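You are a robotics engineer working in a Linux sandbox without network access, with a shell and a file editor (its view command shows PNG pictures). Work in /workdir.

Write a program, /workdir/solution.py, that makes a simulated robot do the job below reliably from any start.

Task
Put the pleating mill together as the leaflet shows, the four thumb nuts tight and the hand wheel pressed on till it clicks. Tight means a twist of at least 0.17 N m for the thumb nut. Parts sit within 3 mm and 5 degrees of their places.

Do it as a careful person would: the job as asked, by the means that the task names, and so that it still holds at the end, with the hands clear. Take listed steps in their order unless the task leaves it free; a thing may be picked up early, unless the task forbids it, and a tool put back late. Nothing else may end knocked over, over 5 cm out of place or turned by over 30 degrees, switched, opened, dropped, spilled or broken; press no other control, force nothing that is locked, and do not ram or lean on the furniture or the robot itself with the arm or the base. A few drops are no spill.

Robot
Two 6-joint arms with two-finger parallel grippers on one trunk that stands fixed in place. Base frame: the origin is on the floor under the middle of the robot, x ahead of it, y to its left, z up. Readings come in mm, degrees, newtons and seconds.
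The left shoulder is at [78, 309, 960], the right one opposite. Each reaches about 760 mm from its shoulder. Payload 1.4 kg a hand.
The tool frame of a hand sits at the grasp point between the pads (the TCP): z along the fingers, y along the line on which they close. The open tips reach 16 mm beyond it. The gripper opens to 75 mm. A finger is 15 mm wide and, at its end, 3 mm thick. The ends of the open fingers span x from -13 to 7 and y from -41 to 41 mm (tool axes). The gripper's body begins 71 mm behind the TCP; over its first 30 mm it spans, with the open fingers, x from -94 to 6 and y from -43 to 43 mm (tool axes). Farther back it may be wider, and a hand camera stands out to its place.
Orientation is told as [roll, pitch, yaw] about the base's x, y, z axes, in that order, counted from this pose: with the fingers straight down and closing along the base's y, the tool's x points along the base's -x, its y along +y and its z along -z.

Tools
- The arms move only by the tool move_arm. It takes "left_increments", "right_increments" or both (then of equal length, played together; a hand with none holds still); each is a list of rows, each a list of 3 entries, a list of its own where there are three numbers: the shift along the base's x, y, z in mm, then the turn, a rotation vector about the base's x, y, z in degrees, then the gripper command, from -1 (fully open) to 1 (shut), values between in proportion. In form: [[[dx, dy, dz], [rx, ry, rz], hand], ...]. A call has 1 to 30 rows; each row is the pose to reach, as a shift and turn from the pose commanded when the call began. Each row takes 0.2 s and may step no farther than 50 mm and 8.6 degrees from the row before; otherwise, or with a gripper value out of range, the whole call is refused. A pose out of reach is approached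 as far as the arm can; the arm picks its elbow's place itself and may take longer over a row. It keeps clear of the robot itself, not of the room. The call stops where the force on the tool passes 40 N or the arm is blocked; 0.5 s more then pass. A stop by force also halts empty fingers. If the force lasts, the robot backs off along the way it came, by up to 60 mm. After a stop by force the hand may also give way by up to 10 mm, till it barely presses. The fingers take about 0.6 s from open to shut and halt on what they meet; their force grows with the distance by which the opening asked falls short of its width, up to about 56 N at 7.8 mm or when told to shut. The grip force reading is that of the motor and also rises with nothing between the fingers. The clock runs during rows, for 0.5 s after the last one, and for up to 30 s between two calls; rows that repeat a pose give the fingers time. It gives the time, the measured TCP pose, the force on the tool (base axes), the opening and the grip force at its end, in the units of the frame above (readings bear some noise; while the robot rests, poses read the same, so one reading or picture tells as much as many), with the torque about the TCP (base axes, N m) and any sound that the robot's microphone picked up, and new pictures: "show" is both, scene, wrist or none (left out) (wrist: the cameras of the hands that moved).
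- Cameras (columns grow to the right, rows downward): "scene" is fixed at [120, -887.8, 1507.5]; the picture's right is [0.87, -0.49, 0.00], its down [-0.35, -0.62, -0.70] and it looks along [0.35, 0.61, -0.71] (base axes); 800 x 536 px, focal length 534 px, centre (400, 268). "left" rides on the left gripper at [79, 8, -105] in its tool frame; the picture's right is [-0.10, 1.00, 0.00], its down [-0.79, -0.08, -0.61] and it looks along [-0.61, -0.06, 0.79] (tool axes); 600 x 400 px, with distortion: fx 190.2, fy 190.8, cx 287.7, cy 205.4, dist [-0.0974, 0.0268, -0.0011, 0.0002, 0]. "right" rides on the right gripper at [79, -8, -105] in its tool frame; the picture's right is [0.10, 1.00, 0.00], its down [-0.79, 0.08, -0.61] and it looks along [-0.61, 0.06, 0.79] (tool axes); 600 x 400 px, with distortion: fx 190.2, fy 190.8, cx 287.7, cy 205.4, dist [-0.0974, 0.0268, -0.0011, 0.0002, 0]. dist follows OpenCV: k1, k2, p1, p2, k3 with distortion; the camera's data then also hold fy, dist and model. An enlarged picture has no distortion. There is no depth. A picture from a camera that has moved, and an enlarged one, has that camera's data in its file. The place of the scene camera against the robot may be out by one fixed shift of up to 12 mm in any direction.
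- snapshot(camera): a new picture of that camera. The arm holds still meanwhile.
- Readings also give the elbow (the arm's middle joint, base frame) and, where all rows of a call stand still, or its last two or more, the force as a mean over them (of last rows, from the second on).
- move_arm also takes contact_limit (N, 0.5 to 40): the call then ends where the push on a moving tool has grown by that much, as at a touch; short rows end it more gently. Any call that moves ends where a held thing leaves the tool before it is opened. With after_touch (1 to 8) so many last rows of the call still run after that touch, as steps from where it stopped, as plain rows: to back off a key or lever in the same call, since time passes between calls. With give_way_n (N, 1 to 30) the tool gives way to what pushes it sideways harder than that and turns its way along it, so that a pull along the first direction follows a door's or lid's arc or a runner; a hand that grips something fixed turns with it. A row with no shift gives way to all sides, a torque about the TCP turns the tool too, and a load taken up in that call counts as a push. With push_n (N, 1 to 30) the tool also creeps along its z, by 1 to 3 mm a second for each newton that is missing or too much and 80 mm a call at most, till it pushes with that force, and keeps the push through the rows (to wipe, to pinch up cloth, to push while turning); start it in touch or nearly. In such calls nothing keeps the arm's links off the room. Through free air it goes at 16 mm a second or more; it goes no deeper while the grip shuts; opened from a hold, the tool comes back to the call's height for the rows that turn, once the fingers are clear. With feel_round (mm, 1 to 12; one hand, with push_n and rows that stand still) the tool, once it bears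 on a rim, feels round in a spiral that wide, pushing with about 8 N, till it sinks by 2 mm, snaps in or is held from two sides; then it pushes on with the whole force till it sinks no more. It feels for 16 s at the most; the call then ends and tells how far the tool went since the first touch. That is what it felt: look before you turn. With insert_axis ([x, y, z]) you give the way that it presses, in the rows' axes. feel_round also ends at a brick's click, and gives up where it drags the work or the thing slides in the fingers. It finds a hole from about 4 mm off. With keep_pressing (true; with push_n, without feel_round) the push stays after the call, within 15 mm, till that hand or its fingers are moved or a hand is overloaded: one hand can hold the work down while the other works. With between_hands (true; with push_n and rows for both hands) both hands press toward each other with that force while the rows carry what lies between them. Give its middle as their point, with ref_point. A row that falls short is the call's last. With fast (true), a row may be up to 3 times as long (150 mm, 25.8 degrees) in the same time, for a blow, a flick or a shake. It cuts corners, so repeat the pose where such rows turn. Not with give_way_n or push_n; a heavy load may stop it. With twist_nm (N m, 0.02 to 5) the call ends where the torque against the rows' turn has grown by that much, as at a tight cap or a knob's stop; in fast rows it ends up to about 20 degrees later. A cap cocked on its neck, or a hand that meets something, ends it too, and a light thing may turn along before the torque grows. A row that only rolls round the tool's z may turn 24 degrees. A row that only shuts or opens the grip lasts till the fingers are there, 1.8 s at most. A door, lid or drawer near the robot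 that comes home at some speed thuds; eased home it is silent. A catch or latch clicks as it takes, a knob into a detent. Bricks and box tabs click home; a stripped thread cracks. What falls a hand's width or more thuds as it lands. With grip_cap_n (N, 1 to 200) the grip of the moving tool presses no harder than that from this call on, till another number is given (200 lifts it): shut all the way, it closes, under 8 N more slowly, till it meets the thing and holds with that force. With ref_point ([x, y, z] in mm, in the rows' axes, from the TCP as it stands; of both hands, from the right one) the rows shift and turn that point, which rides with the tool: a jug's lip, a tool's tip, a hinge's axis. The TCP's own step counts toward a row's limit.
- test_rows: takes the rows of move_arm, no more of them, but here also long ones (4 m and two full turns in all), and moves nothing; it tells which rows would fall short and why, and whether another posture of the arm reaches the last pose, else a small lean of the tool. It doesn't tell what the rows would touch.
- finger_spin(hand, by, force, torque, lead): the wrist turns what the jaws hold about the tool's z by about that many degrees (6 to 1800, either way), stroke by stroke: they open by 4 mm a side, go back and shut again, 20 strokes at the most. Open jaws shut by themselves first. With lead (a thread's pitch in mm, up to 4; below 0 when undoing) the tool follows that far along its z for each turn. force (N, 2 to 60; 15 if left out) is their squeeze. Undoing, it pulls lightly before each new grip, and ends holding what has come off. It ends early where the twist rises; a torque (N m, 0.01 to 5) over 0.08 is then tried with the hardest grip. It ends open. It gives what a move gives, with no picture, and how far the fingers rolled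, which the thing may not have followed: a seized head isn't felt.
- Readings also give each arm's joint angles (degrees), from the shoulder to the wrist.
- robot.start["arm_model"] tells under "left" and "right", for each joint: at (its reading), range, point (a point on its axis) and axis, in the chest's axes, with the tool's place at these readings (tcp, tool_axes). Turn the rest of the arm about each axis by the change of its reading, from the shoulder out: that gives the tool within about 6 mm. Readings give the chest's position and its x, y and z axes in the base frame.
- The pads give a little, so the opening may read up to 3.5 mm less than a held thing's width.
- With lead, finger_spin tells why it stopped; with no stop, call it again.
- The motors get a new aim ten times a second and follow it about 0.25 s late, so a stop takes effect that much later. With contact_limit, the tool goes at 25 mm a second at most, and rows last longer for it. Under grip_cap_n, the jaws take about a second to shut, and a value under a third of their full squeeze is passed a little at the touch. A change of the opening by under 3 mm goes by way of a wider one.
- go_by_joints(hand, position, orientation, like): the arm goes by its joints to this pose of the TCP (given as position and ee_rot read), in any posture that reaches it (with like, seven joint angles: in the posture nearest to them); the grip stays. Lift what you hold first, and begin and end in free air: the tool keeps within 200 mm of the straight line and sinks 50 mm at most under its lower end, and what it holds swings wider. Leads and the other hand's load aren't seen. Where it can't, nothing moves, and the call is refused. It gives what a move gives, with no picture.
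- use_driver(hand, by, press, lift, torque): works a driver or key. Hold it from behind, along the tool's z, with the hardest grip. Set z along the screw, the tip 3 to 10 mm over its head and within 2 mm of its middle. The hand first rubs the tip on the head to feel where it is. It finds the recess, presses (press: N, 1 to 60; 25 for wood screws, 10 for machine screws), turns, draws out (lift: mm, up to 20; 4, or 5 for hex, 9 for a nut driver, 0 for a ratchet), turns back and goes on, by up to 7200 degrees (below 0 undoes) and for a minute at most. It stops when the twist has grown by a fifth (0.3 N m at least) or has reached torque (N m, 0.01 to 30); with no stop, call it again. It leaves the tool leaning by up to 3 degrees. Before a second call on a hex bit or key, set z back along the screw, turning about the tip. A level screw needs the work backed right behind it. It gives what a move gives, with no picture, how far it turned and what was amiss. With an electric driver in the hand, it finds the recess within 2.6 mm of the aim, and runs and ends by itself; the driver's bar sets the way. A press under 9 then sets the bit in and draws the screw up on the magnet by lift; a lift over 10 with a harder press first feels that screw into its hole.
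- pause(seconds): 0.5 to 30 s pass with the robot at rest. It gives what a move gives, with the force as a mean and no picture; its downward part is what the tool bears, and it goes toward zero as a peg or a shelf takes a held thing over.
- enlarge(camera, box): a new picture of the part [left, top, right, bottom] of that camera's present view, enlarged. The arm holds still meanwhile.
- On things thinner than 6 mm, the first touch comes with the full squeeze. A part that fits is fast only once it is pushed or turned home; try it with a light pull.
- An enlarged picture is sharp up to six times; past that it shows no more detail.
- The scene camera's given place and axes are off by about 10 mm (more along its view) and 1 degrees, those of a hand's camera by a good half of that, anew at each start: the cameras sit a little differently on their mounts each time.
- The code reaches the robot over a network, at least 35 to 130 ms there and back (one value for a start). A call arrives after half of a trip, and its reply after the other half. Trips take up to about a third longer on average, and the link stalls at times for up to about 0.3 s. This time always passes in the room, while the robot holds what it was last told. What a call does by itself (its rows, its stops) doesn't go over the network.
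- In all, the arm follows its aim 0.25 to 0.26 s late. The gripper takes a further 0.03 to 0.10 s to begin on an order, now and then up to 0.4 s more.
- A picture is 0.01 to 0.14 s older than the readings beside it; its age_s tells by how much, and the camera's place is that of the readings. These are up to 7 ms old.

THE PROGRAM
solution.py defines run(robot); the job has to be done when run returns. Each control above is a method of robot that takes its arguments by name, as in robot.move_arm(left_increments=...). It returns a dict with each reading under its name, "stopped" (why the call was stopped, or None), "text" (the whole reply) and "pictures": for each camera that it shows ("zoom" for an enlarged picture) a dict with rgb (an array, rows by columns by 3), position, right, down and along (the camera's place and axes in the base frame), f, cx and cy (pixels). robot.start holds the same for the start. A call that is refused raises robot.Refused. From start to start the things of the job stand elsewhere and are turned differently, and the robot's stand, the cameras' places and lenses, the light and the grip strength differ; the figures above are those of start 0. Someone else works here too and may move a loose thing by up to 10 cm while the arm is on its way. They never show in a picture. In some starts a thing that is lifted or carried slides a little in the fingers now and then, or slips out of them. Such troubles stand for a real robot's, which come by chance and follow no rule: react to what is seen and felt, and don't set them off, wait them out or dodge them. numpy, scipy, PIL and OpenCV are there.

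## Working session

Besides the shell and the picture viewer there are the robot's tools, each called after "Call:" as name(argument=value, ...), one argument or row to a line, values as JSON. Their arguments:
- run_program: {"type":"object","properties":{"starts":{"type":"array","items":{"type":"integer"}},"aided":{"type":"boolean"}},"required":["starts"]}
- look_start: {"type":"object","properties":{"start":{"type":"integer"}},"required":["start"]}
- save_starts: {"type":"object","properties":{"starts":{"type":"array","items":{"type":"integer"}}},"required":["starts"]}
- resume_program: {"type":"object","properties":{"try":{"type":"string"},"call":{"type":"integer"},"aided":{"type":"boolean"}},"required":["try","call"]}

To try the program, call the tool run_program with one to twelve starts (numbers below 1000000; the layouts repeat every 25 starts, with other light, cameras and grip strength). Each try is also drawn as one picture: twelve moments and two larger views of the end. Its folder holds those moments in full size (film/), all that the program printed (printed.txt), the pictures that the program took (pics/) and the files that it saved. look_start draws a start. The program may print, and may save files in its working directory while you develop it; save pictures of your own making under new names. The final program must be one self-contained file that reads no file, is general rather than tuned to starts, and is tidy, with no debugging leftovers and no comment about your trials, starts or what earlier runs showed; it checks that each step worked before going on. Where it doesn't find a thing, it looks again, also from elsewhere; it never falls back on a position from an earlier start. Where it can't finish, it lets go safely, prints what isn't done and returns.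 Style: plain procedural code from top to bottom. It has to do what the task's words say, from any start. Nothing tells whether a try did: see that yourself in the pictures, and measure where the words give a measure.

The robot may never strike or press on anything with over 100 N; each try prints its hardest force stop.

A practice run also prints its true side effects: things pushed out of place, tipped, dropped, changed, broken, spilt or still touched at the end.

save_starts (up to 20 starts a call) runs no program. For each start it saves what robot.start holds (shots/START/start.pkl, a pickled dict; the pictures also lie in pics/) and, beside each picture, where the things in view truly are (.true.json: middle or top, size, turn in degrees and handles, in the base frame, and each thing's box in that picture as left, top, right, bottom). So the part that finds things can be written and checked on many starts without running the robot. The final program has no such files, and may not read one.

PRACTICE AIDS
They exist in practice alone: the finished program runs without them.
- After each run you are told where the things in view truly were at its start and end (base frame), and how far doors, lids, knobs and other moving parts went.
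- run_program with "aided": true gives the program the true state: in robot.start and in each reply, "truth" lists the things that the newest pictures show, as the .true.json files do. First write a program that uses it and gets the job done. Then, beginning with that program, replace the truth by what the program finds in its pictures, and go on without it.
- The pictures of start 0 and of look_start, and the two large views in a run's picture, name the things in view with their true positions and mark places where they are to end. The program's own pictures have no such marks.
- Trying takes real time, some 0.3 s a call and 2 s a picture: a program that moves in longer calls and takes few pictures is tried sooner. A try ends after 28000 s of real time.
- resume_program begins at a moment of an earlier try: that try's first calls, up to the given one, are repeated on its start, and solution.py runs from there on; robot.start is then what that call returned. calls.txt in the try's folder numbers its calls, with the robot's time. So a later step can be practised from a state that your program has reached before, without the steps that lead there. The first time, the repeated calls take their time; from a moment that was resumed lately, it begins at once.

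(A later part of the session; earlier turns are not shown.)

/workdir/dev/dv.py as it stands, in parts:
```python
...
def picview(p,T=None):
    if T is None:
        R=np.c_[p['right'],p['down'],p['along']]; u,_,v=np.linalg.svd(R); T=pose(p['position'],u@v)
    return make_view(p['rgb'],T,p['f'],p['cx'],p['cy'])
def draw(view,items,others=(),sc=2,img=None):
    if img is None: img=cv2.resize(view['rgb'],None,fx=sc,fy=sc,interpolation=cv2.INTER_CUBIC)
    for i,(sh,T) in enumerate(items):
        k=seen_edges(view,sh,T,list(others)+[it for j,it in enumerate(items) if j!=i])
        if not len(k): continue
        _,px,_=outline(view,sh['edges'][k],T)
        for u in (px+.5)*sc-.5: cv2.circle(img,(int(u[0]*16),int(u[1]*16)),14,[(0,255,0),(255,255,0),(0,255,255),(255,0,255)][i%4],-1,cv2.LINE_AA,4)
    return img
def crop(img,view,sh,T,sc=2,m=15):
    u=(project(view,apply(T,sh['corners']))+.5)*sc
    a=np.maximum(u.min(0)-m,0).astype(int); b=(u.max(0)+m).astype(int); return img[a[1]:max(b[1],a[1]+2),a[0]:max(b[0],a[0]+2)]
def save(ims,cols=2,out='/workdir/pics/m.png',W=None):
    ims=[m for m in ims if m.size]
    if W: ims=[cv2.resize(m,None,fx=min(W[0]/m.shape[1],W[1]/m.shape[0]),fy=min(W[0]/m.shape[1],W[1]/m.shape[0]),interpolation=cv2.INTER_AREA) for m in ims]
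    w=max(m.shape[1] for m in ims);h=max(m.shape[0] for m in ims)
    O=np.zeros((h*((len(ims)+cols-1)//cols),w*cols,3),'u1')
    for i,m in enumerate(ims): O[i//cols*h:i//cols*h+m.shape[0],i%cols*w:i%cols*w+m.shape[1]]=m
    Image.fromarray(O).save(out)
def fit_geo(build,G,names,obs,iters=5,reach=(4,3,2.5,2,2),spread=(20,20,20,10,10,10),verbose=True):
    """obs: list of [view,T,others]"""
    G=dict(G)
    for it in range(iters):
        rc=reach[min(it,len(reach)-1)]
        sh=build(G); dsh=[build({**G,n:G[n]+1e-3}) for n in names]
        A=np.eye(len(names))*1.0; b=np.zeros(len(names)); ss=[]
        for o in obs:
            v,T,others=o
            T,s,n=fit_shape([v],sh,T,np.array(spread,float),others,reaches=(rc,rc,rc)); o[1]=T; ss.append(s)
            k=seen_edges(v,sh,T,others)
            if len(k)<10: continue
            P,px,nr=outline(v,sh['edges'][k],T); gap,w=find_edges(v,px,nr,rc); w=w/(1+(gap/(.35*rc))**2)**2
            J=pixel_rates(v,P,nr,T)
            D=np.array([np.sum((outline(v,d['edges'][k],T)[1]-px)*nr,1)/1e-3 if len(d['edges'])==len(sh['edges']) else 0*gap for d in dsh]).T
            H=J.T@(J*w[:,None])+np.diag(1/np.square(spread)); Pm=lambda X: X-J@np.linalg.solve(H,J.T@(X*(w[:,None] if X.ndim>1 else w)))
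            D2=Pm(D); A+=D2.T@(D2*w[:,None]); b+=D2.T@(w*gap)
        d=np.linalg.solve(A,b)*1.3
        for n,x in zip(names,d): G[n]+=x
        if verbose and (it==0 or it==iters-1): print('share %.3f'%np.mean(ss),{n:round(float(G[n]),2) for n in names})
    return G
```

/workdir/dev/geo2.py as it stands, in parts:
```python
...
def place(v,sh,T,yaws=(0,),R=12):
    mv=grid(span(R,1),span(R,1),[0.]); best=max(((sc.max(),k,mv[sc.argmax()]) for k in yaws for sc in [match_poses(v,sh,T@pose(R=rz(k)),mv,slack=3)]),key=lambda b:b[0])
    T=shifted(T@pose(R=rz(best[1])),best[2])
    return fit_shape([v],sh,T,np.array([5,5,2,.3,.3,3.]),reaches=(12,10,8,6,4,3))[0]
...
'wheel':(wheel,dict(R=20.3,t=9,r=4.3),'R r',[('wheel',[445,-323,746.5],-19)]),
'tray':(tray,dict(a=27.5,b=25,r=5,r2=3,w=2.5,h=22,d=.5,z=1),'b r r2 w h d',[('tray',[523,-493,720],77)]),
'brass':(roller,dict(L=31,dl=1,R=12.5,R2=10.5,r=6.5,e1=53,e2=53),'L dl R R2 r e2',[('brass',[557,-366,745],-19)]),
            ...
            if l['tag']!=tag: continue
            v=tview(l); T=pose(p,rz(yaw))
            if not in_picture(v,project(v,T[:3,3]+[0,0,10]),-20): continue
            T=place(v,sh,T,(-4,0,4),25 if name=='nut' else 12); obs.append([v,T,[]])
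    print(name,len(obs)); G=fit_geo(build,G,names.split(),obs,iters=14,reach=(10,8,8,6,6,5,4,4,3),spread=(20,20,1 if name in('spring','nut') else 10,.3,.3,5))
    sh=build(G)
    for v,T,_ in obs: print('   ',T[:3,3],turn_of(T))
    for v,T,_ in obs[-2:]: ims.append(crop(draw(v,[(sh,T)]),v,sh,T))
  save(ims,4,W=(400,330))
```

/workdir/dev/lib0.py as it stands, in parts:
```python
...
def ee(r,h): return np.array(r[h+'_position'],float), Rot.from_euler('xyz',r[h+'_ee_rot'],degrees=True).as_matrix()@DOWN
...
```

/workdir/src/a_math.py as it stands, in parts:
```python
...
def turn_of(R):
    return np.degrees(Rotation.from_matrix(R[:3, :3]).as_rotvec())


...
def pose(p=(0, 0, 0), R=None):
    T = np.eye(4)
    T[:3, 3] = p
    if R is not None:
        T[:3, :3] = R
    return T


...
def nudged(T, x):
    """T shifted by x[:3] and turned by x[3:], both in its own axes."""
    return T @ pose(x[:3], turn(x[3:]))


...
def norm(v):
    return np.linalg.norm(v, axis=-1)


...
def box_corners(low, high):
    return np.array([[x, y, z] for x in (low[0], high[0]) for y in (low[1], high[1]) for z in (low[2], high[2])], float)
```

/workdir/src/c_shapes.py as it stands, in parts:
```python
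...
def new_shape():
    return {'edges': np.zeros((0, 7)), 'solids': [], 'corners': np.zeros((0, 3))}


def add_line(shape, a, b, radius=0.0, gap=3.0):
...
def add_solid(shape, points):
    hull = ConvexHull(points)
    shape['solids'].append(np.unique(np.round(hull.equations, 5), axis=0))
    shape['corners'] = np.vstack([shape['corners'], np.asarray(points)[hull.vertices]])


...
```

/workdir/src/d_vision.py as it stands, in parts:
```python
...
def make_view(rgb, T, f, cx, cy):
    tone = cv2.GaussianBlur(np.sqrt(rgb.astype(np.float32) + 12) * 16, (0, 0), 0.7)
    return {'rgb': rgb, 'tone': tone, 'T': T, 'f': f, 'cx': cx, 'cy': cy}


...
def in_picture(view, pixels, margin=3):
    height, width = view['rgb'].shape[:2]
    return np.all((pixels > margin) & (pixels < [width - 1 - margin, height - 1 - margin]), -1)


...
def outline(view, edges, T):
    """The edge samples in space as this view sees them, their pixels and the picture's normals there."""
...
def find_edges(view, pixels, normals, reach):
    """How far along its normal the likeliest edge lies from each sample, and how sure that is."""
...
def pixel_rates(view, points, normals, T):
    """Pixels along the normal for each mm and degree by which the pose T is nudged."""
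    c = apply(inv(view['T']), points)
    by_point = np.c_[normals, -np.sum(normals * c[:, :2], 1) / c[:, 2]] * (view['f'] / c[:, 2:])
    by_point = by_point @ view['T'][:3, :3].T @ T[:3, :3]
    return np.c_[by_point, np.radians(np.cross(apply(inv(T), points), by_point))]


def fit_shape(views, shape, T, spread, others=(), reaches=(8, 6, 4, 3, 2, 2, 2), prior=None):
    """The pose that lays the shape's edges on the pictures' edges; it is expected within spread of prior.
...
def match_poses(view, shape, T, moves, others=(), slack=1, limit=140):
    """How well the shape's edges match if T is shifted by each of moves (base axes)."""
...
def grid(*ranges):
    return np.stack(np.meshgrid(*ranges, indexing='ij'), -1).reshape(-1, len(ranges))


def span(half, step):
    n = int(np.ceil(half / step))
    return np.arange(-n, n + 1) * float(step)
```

View /workdir/pics/m.png

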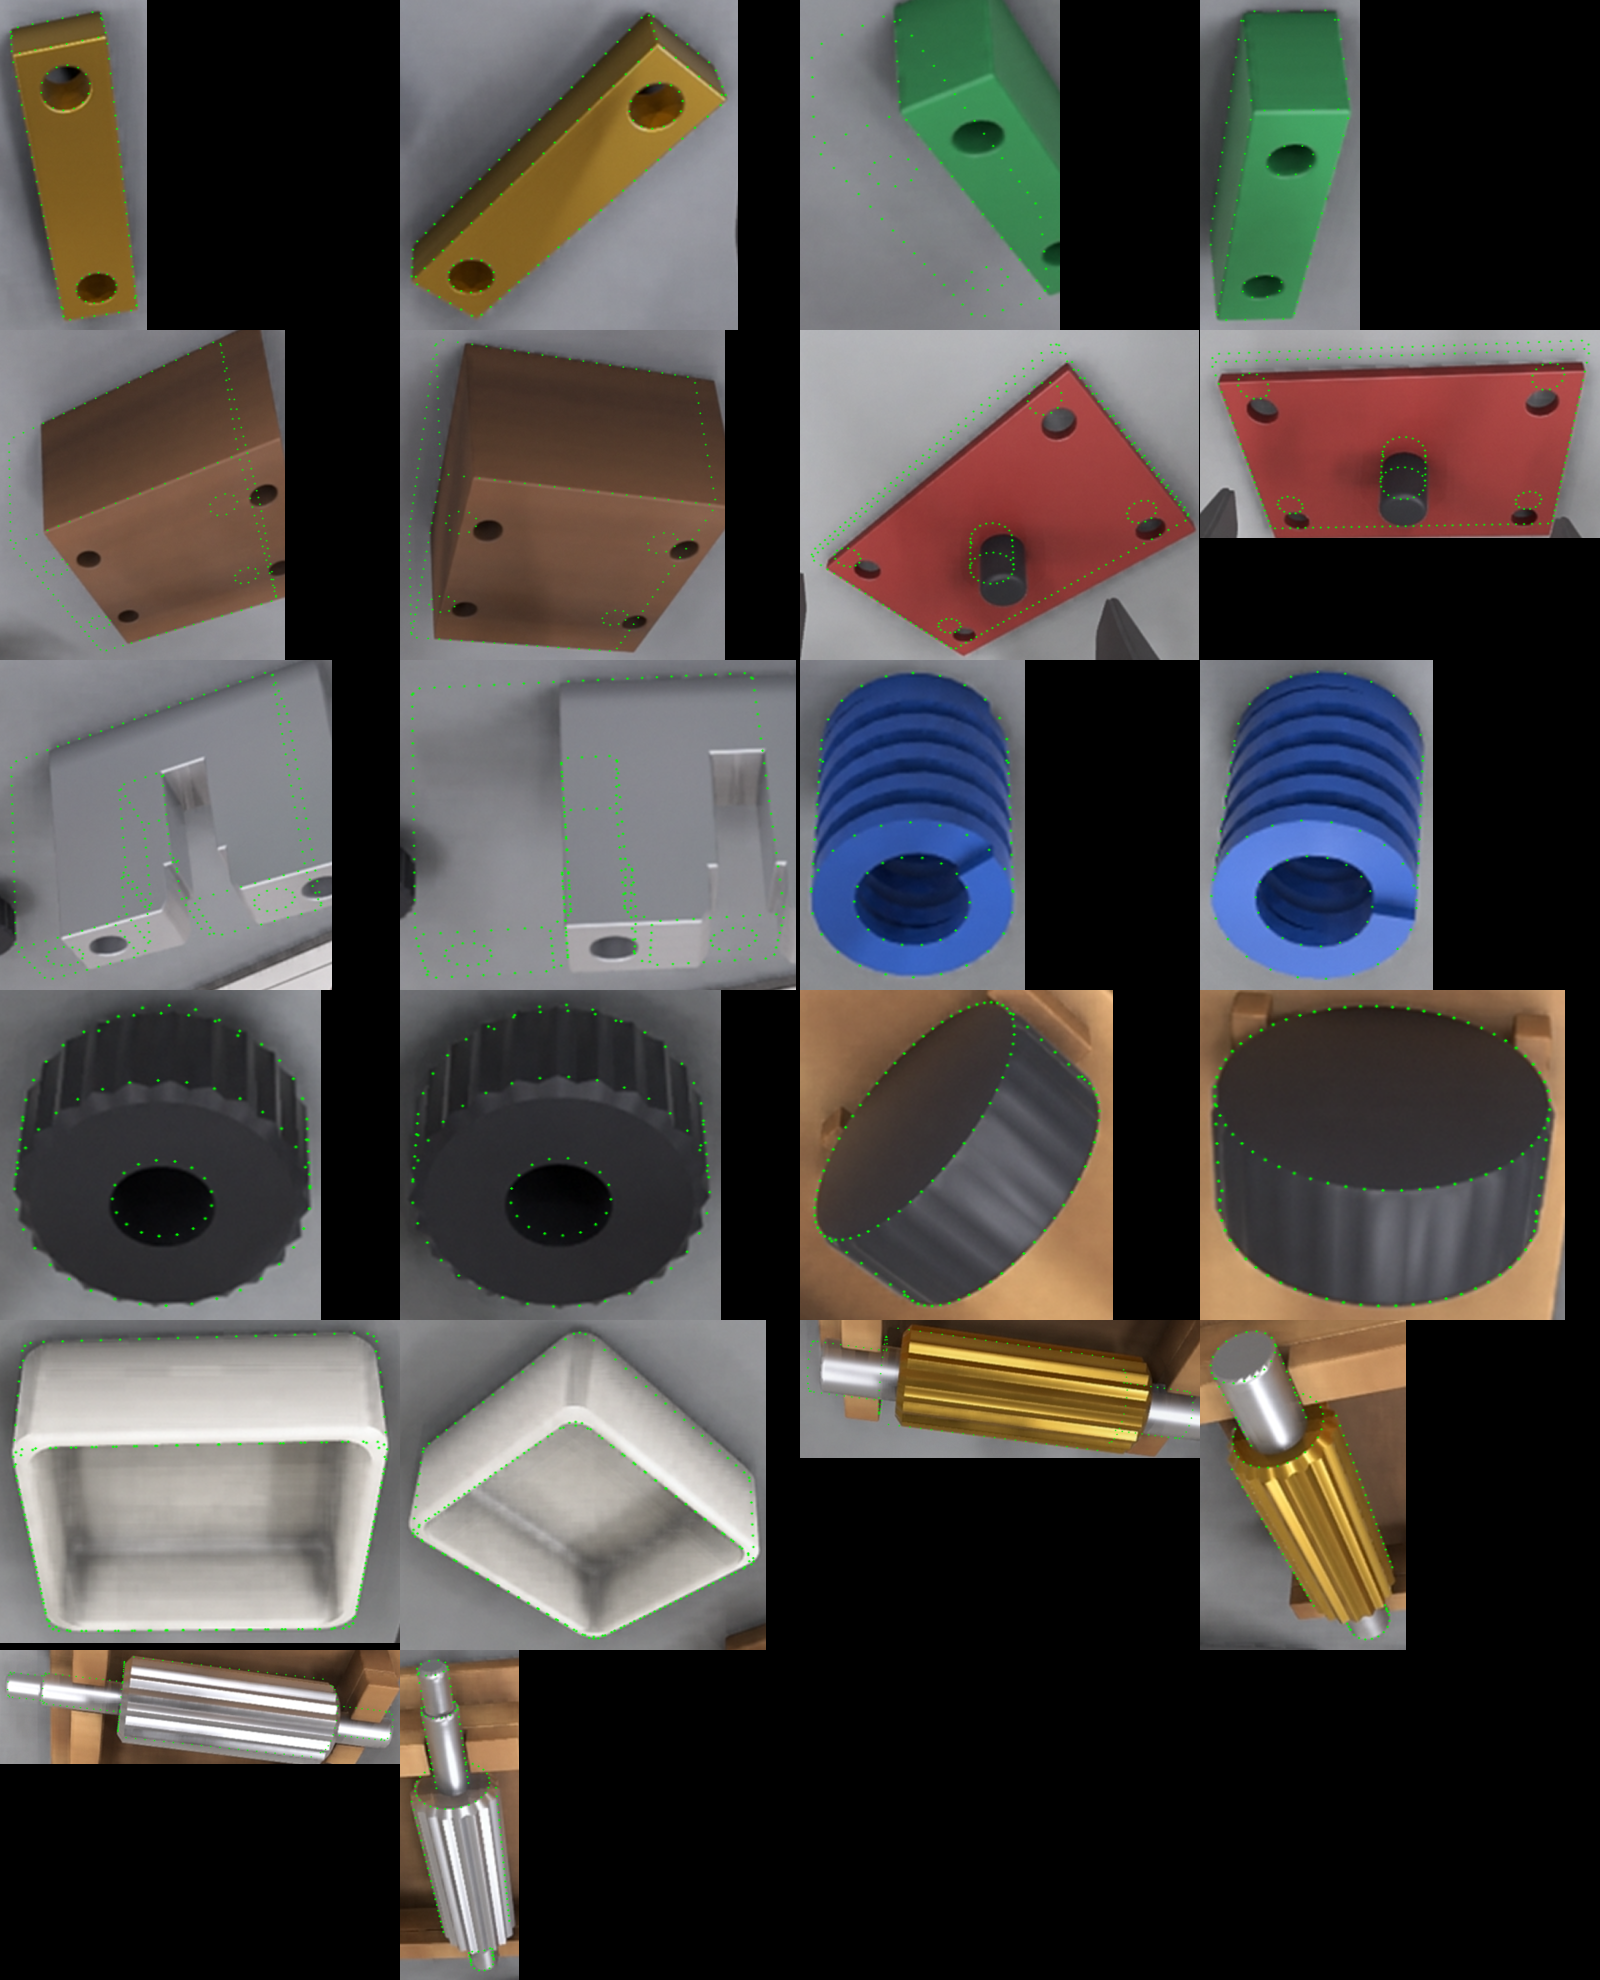

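```bash
cd /workdir/dev; python3 - <<'E'
s=open('geo2.py').read()
s=s.replace("mv=grid(span(R,1),span(R,1),[0.]);","mv=grid(span(R,1.3),span(R,1.3),span(6,3));").replace("25 if name=='nut' else 12","22").replace("T=pose(p,rz(yaw))","T=pose(np.array(p)+([8,8,0] if l['cam']=='right' else [0,14,0]),rz(yaw+2))").replace("(-4,0,4)","(-2,0,2)")
s=s.replace("for v,T,_ in obs[-2:]: ims.append(crop(draw(v,[(sh,T)]),v,sh,T))\n  save(ims,4,W=(400,330))","for v,T,_ in obs[-2:]: ims.append(crop(draw(v,[(sh,T)]),v,sh,T))\n  save(ims,4,W=(360,270))")
s=s.replace("for v,T,_ in obs: print('   ',T[:3,3],turn_of(T))","print('   ',[(list(np.round(T[:3,3]).astype(int).tolist()),round(fit_shape([v],sh,T,np.ones(6),reaches=(2,))[1],2)) for v,T,_ in obs])")
s=s.replace("w=2.5,h=22,d=.5","w=3,h=22,d=.5")
open('geo2.py','w').write(s)
E
sed -i 's/if verbose and (it==0 or it==iters-1)/if verbose and (it==iters-1)/' dv.py
python3 geo2.py guide block plate cheek tray brass steel
```

```text
guide 3
share 0.672 {'b': 5.94, 'h': 15.89, 'x1': -14.19, 'x2': 13.95, 'r': 2.99}
    [([539, 41, 717], np.float64(0.75)), ([540, 40, 717], np.float64(0.66)), ([538, 40, 718], np.float64(0.6))]
block 2
share 0.817 {'a': 27.69, 'h': 35.85, 'x1': -14.12, 'x2': 13.69, 'y': 23.07, 'r': 3.05}
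    [([627, 166, 716], np.float64(0.85)), ([626, 162, 717], np.float64(0.78))]
plate 3
share 0.866 {'a': 36.94, 'h': 4.17, 'x1': -26.02, 'x2': 26.08, 'y': 43.09, 'r': 4.75, 'kr': 7.64, 'kh': 19.21}
    [([475, -616, 722], np.float64(0.85)), ([474, -617, 722], np.float64(0.86)), ([474, -618, 722], np.float64(0.89))]
cheek 4
share 0.504 {'b': 8.94, 'h': 57.88, 'x': 26.04, 'r': 4.49, 'w1': 5.39, 'w2': 7.45, 'z1': 18.65, 'z2': 45.48, 'c': 1.82, 'c2': 1.53}
    [([682, -268, 718], np.float64(0.52)), ([681, -270, 718], np.float64(0.57)), ([640, 11, 718], np.float64(0.47)), ([638, 7, 718], np.float64(0.46))]
tray 3
share 0.689 {'b': 24.91, 'r': 4.52, 'r2': 2.86, 'w': 2.69, 'h': 20.14, 'd': -0.05}
    [([543, -479, 721], np.float64(0.7)), ([541, -481, 722], np.float64(0.66)), ([541, -483, 722], np.float64(0.7))]
brass 3
share 0.585 {'L': 31.65, 'dl': 1.65, 'R': 12.85, 'R2': 10.46, 'r': 6.54, 'e2': 53.0}
    [([572, -349, 745], np.float64(0.62)), ([574, -354, 743], np.float64(0.56)), ([570, -356, 747], np.float64(0.57))]
steel 3
share 0.681 {'L': 31.72, 'dl': 1.72, 'R': 13.5, 'R2': 10.87, 'r': 5.01, 'e2': 57.18, 'e3': 67.8, 'r3': 3.82}
    [([519, -333, 741], np.float64(0.7)), ([519, -334, 742], np.float64(0.68)), ([518, -334, 742], np.float64(0.66))]
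```

View /workdir/pics/m.png

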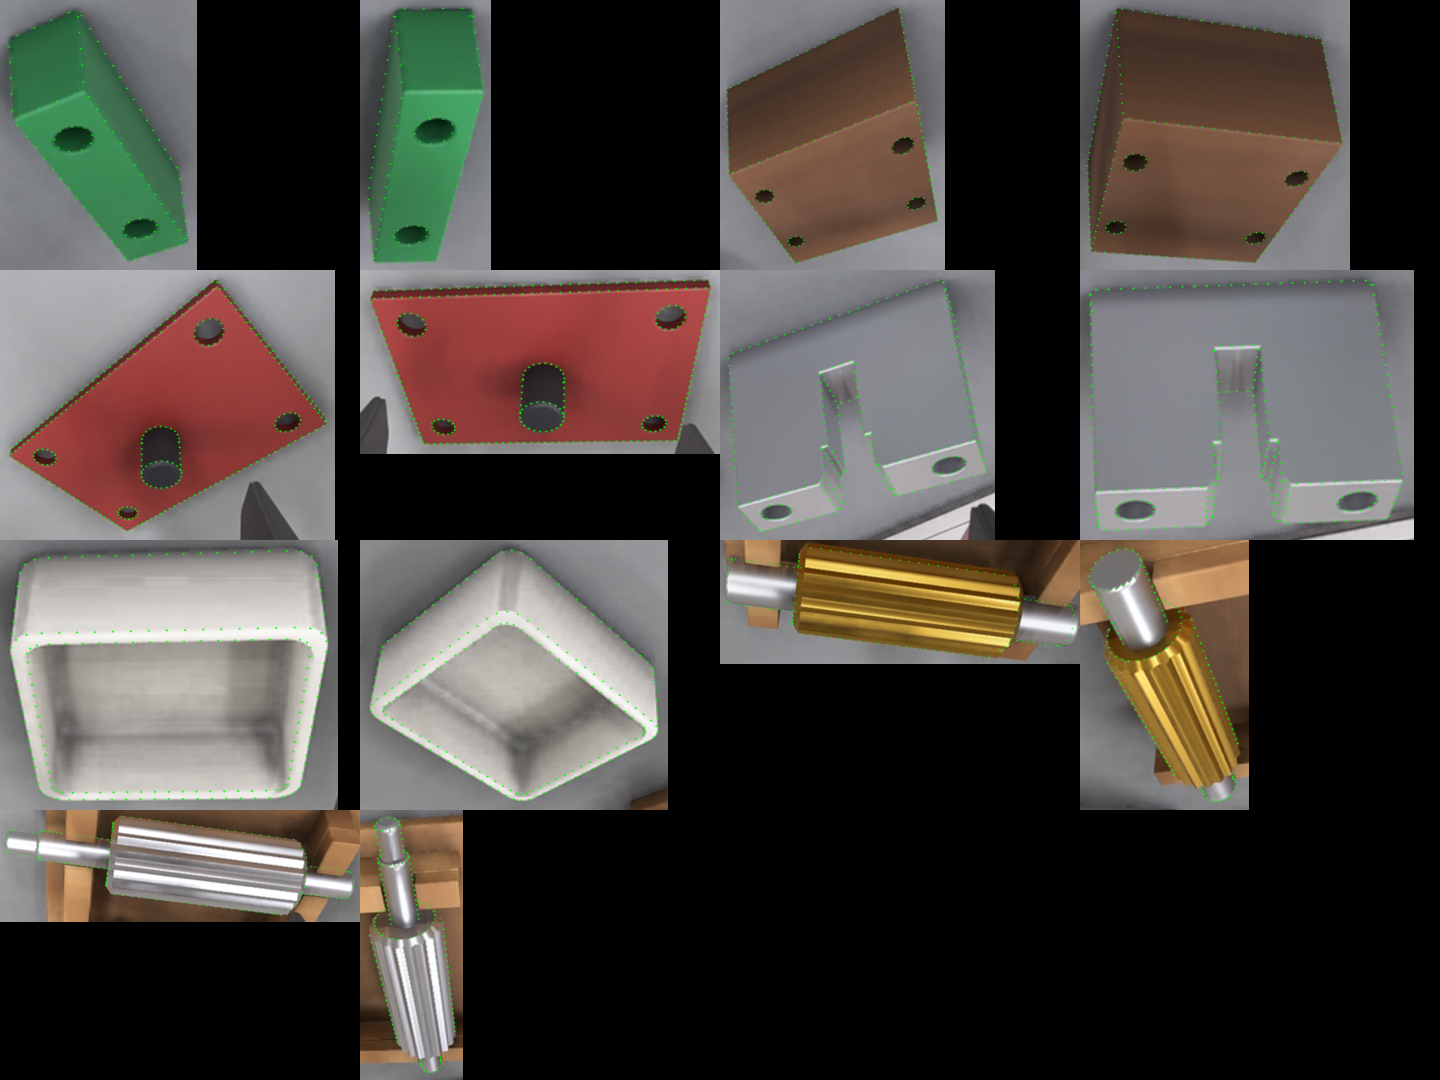

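```bash
cd /workdir
cd dev; python3 - <<'E'
from dv import *
L=pickle.load(open('../runs/005_start0/log.pkl','rb'))
a=[cv2.resize((np.sqrt(L[i]['pic']['rgb']/255.)*255).astype('u1'),None,fx=1.3,fy=1.3) for i in (10,18)]
b=L[36]['pic']['rgb']; b=cv2.resize(np.rot90(b,2)[30:130,350:500].copy(),None,fx=5,fy=5,interpolation=cv2.INTER_CUBIC)
save(a+[cv2.resize(np.rot90(L[61]['pic']['rgb'],2).copy(),None,fx=1.3,fy=1.3),b],2)
print([(l['r'][l['cam']+'_grip_width']) for l in L if l['tag']=='fingers'])
E
```

```text
[75.1, 75.1, 56.0, 56.0, 38.1, 38.1, 19.0, 19.0, 0.0, 0.0, 56.4, 38.1, 18.7, 0.2, 75.0]
```

View /workdir/pics/m.png

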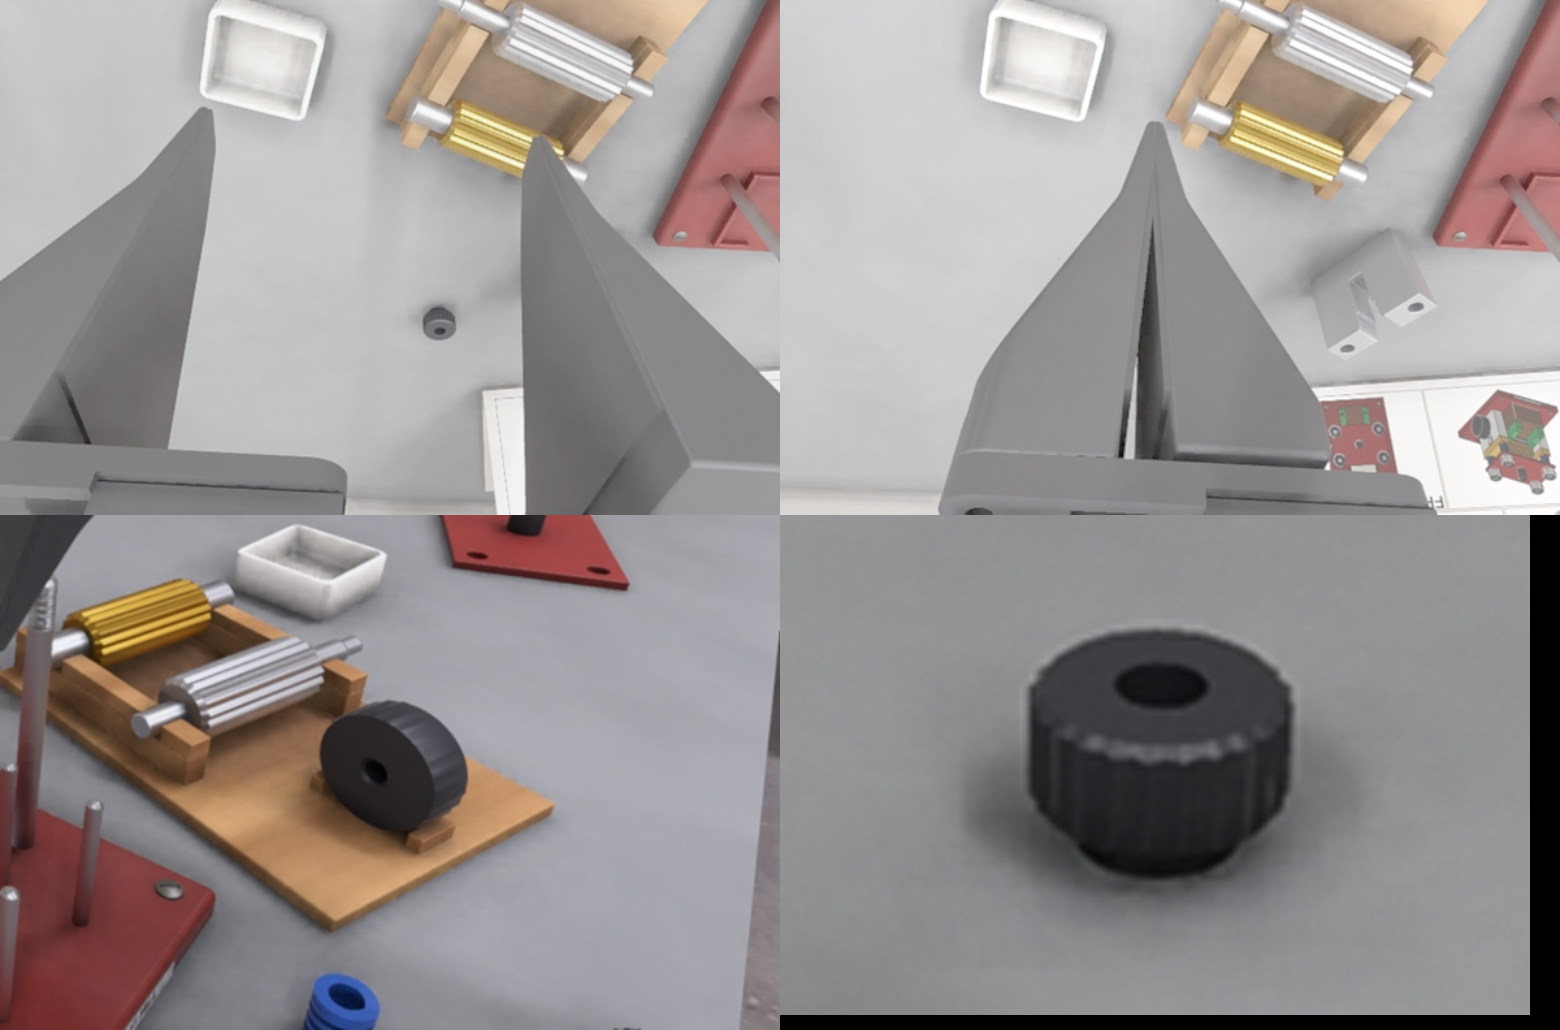

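```bash
cd /workdir/dev; cat > geo3.py <<'E'
from geo2 import *
ZI=[15.5,11,3,-12,-28,-42]; ZO=[15,8,-2,-20,-38,-47]
def finger_pair(g,w):
    s=new_shape()
    for k in (-1,1):
        inner=np.array([[g['xi%d'%i],k*(w/2+g['yi%d'%i]),z] for i,z in enumerate(ZI)])
        outer=np.array([[6.,k*(w/2+g['yo%d'%i]),z] for i,z in enumerate(ZO)])
        for P,ns in ((inner,[2,4,7,7,5]),(outer,[5,6,10,10,5])):
            for a,b,n in zip(P[:-1],P[1:],ns):
                if P is inner and w<15: continue
                add_line(s,a,b,gap=norm(b-a)/n)
        add_line(s,[g['xt'],k*(w/2+.4),16],[g['xt'],k*(w/2+1.8),16],gap=.5)
        add_line(s,[g['xb'],k*(w/2+8),g['zb']],[g['xb'],k*(w/2+20),g['zb']],gap=12)
    add_solid(s,box_corners([-300,-1,0],[-299,1,1])); return s
G=dict(xt=5,xb=6,zb=-67)
for i in range(6): G['xi%d'%i]=[-4,-10,-19,-34,-51,-70][i]; G['yi%d'%i]=[0,0,.3,1,2,3][i]; G['yo%d'%i]=[2.4,3.8,6,13.5,21,24][i]
import itertools
obs=[]
for l in L:
    if l['tag']!='fingers' or l['pic']['f']<300: continue
    v=picview(l['pic']); h=l['cam']; p,R=lib0.ee(l['r'],h); v['T']=inv(pose(p,R))@v['T']; obs.append((h,v,l['r'][h+'_grip_width']))
cams={h:[o[1]['T'] for o in obs if o[0]==h][0] for h in ('left','right')}
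for h in cams: print(cams[h])
names=[n for n in G if n not in('xb','zb','yi0','xt')]
X={'right':np.zeros(6),'left':np.zeros(6)}
def dark(v):
    m=np.clip((v['rgb'].max(2).astype('f4')-60)/50,0,1); return make_view((np.dstack([m]*3)*255).astype('u1'),v['T'],v['f'],v['cx'],v['cy'])
for h in X:
    v,w=[(o[1],o[2]) for o in obs if o[0]==h and 30<o[2]<45][0]; v['T']=cams[h]; sh=finger_pair(G,w)
    mv=grid(span(10,1),span(10,1),span(10,1)); sc=match_poses(dark(v),sh,np.eye(4),mv,slack=2); X[h][:3]=mv[sc.argmax()]; print(h,X[h],sc.max())
for it in range(25):
    rc=[12,12,10,10,8,8,6,6,5,4,4,3][min(it,11)]; n=len(names); A=np.diag(np.r_[np.ones(n)*.3,np.tile([.04]*3+[3]*3,2)]); b=np.zeros(n+12); b[n:]=-np.diag(A)[n:]*np.r_[X['right'],X['left']]; ss=[]
    for h,v,w in obs:
        v['T']=cams[h]; T=nudged(np.eye(4),X[h]); sh=finger_pair(G,w); P,px,nr=outline(v,sh['edges'],T); gap,wt=find_edges(v,px,nr,rc); wt=wt*in_picture(v,px)/(1+(gap/(.35*rc))**2)**2
        J=np.zeros((len(gap),n+12)); k=n+6*(h=='left'); J[:,k:k+6]=pixel_rates(v,P,nr,T)
        for j,nm in enumerate(names): J[:,j]=np.sum((outline(v,finger_pair({**G,nm:G[nm]+1e-3},w)['edges'],T)[1]-px)*nr,1)/1e-3
        A+=J.T@(J*wt[:,None]); b+=J.T@(wt*gap); ss.append(np.mean(np.abs(gap)<.5))
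    d=np.linalg.solve(A,b)
    for j,nm in enumerate(names): G[nm]+=d[j]
    X['right']+=d[n:n+6]; X['left']+=d[n+6:]
print(np.round(ss,2)); print(X)
for k in ('xi','yi','yo'): print(k,[round(float(G[k+str(i)]),2) for i in range(6)])
save([draw(v,[(finger_pair(G,w),nudged(np.eye(4),X[h]))],sc=1) for h,v,w in [obs[0],obs[3],obs[6],obs[8]]],2)
E
python3 geo3.py
```

```text
[[  -0.1    -0.79   -0.61   78.85]
 [   1.     -0.08   -0.06    6.95]
 [  -0.     -0.61    0.79 -104.83]
 [   0.      0.      0.      1.  ]]
[[   0.1    -0.79   -0.61   78.43]
 [   1.      0.08    0.06   -7.01]
 [  -0.     -0.61    0.79 -105.05]
 [   0.      0.      0.      1.  ]]
right [  0.  -2. -10.   0.   0.   0.] 0.6754269
left [-6.  6. -2.  0.  0.  0.] 0.7075221
[0.72 0.68 0.69 0.59 0.24 0.58 0.57 0.32 0.19 0.72]
{'right': array([ 1.44, -1.55, -7.97, -0.43,  1.05, -0.1 ]), 'left': array([-4.09,  5.55,  0.16, -0.24,  1.02, -0.64])}
xi [-8.21, -12.67, -19.31, -32.23, -45.85, -56.53]
yi [0.0, 0.13, 0.1, 0.99, 1.93, 2.46]
yo [1.72, 3.29, 4.75, 10.85, 19.01, 22.88]
```

View /workdir/pics/m.png

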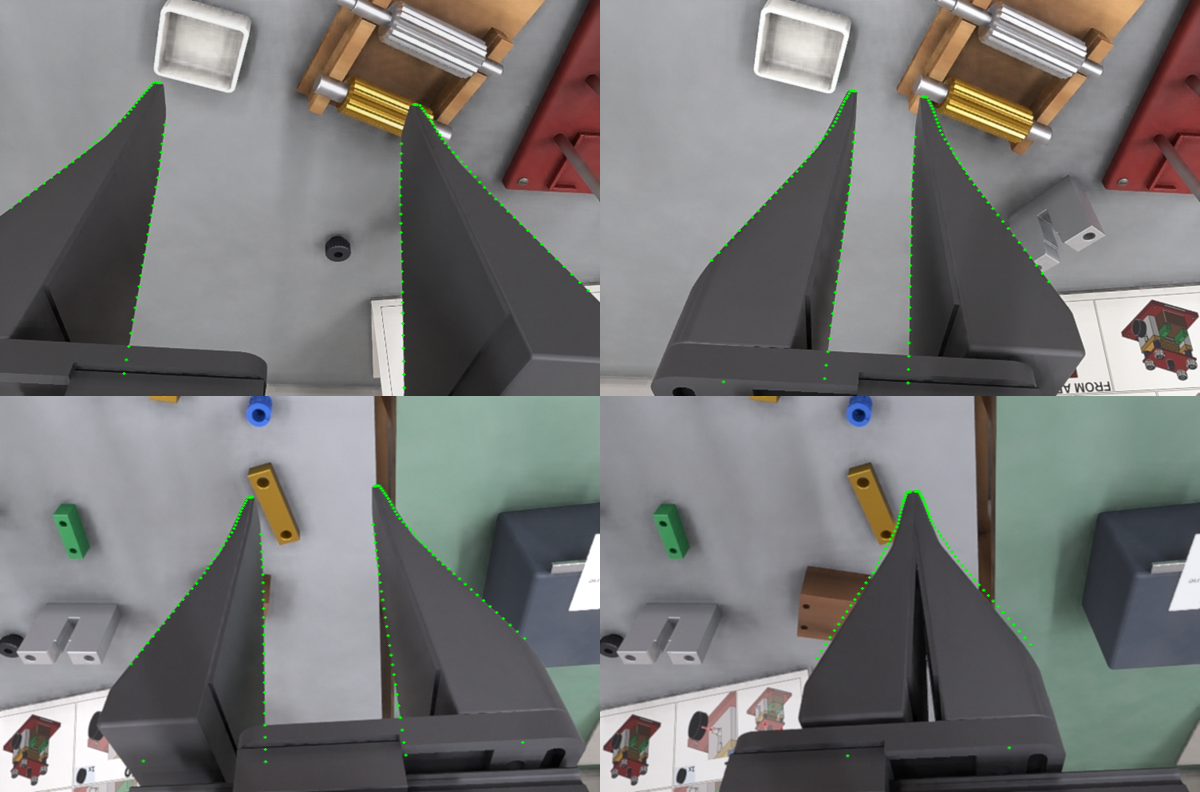

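```bash
cd /workdir/dev; python3 - <<'E'
s=open('geo3.py').read()
s=s.replace("ZI=[15.5,11,3,-12,-28,-42]; ZO=[15,8,-2,-20,-38,-47]","ZI=[15.5,11,3,-10,-22,-32]; ZO=[15,0,-7,-20,-33,-44]")
s=s.replace("[6.,k*(w/2+g['yo%d'%i]),z]","[g['xo%d'%i],k*(w/2+g['yo%d'%i]),z]")
s=s.replace("G['xi%d'%i]=[-4,-10,-19,-34,-51,-70][i]; G['yi%d'%i]=[0,0,.3,1,2,3][i]; G['yo%d'%i]=[2.4,3.8,6,13.5,21,24][i]","G['xi%d'%i]=[-8,-12.5,-19,-30,-41,-49][i]; G['yi%d'%i]=[0,0.1,.2,1,1.6,2][i]; G['yo%d'%i]=[1.8,4.3,6,11,17,22][i]; G['xo%d'%i]=6.")
s=s.replace("        add_line(s,[g['xb'],k*(w/2+8),g['zb']],[g['xb'],k*(w/2+20),g['zb']],gap=12)\n","")
s=s.replace("('xb','zb','yi0','xt')","('xb','zb','yi0','xt','xo0','xo4')").replace("[5,6,10,10,5]","[10,5,8,8,6]").replace("range(25)","range(40)")
s=s.replace("('xi','yi','yo')","('xi','yi','xo','yo')").replace("[obs[0],obs[3],obs[6],obs[8]]","[obs[0],obs[4],obs[7],obs[8]]")
s=s.replace("b[n:]=-np.diag(A)[n:]*np.r_[X['right'],X['left']]","b[n:]=-np.diag(A)[n:]*np.r_[X['right'],X['left']]").replace("obs.append((h,v,l['r'][h+'_grip_width']))","obs.append((h,v,l['r'][h+'_grip_width']))")
open('geo3.py','w').write(s)
E
python3 geo3.py | tail -6
```

```text
[0.85 0.88 0.88 0.88 0.21 0.68 0.75 0.58 0.21 0.82]
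{'right': array([ 0.49, -1.54, -6.49, -0.41,  0.18, -0.1 ]), 'left': array([-5.07,  5.52,  1.8 , -0.29,  0.19, -0.72])}
xi [-5.46, -10.44, -17.52, -28.87, -39.28, -48.18]
yi [0.0, 0.13, 0.11, 0.81, 1.52, 2.12]
xo [6.0, 5.19, 4.14, 6.21, 6.0, 5.9]
yo [2.47, 5.81, 7.48, 10.67, 16.51, 21.29]
```

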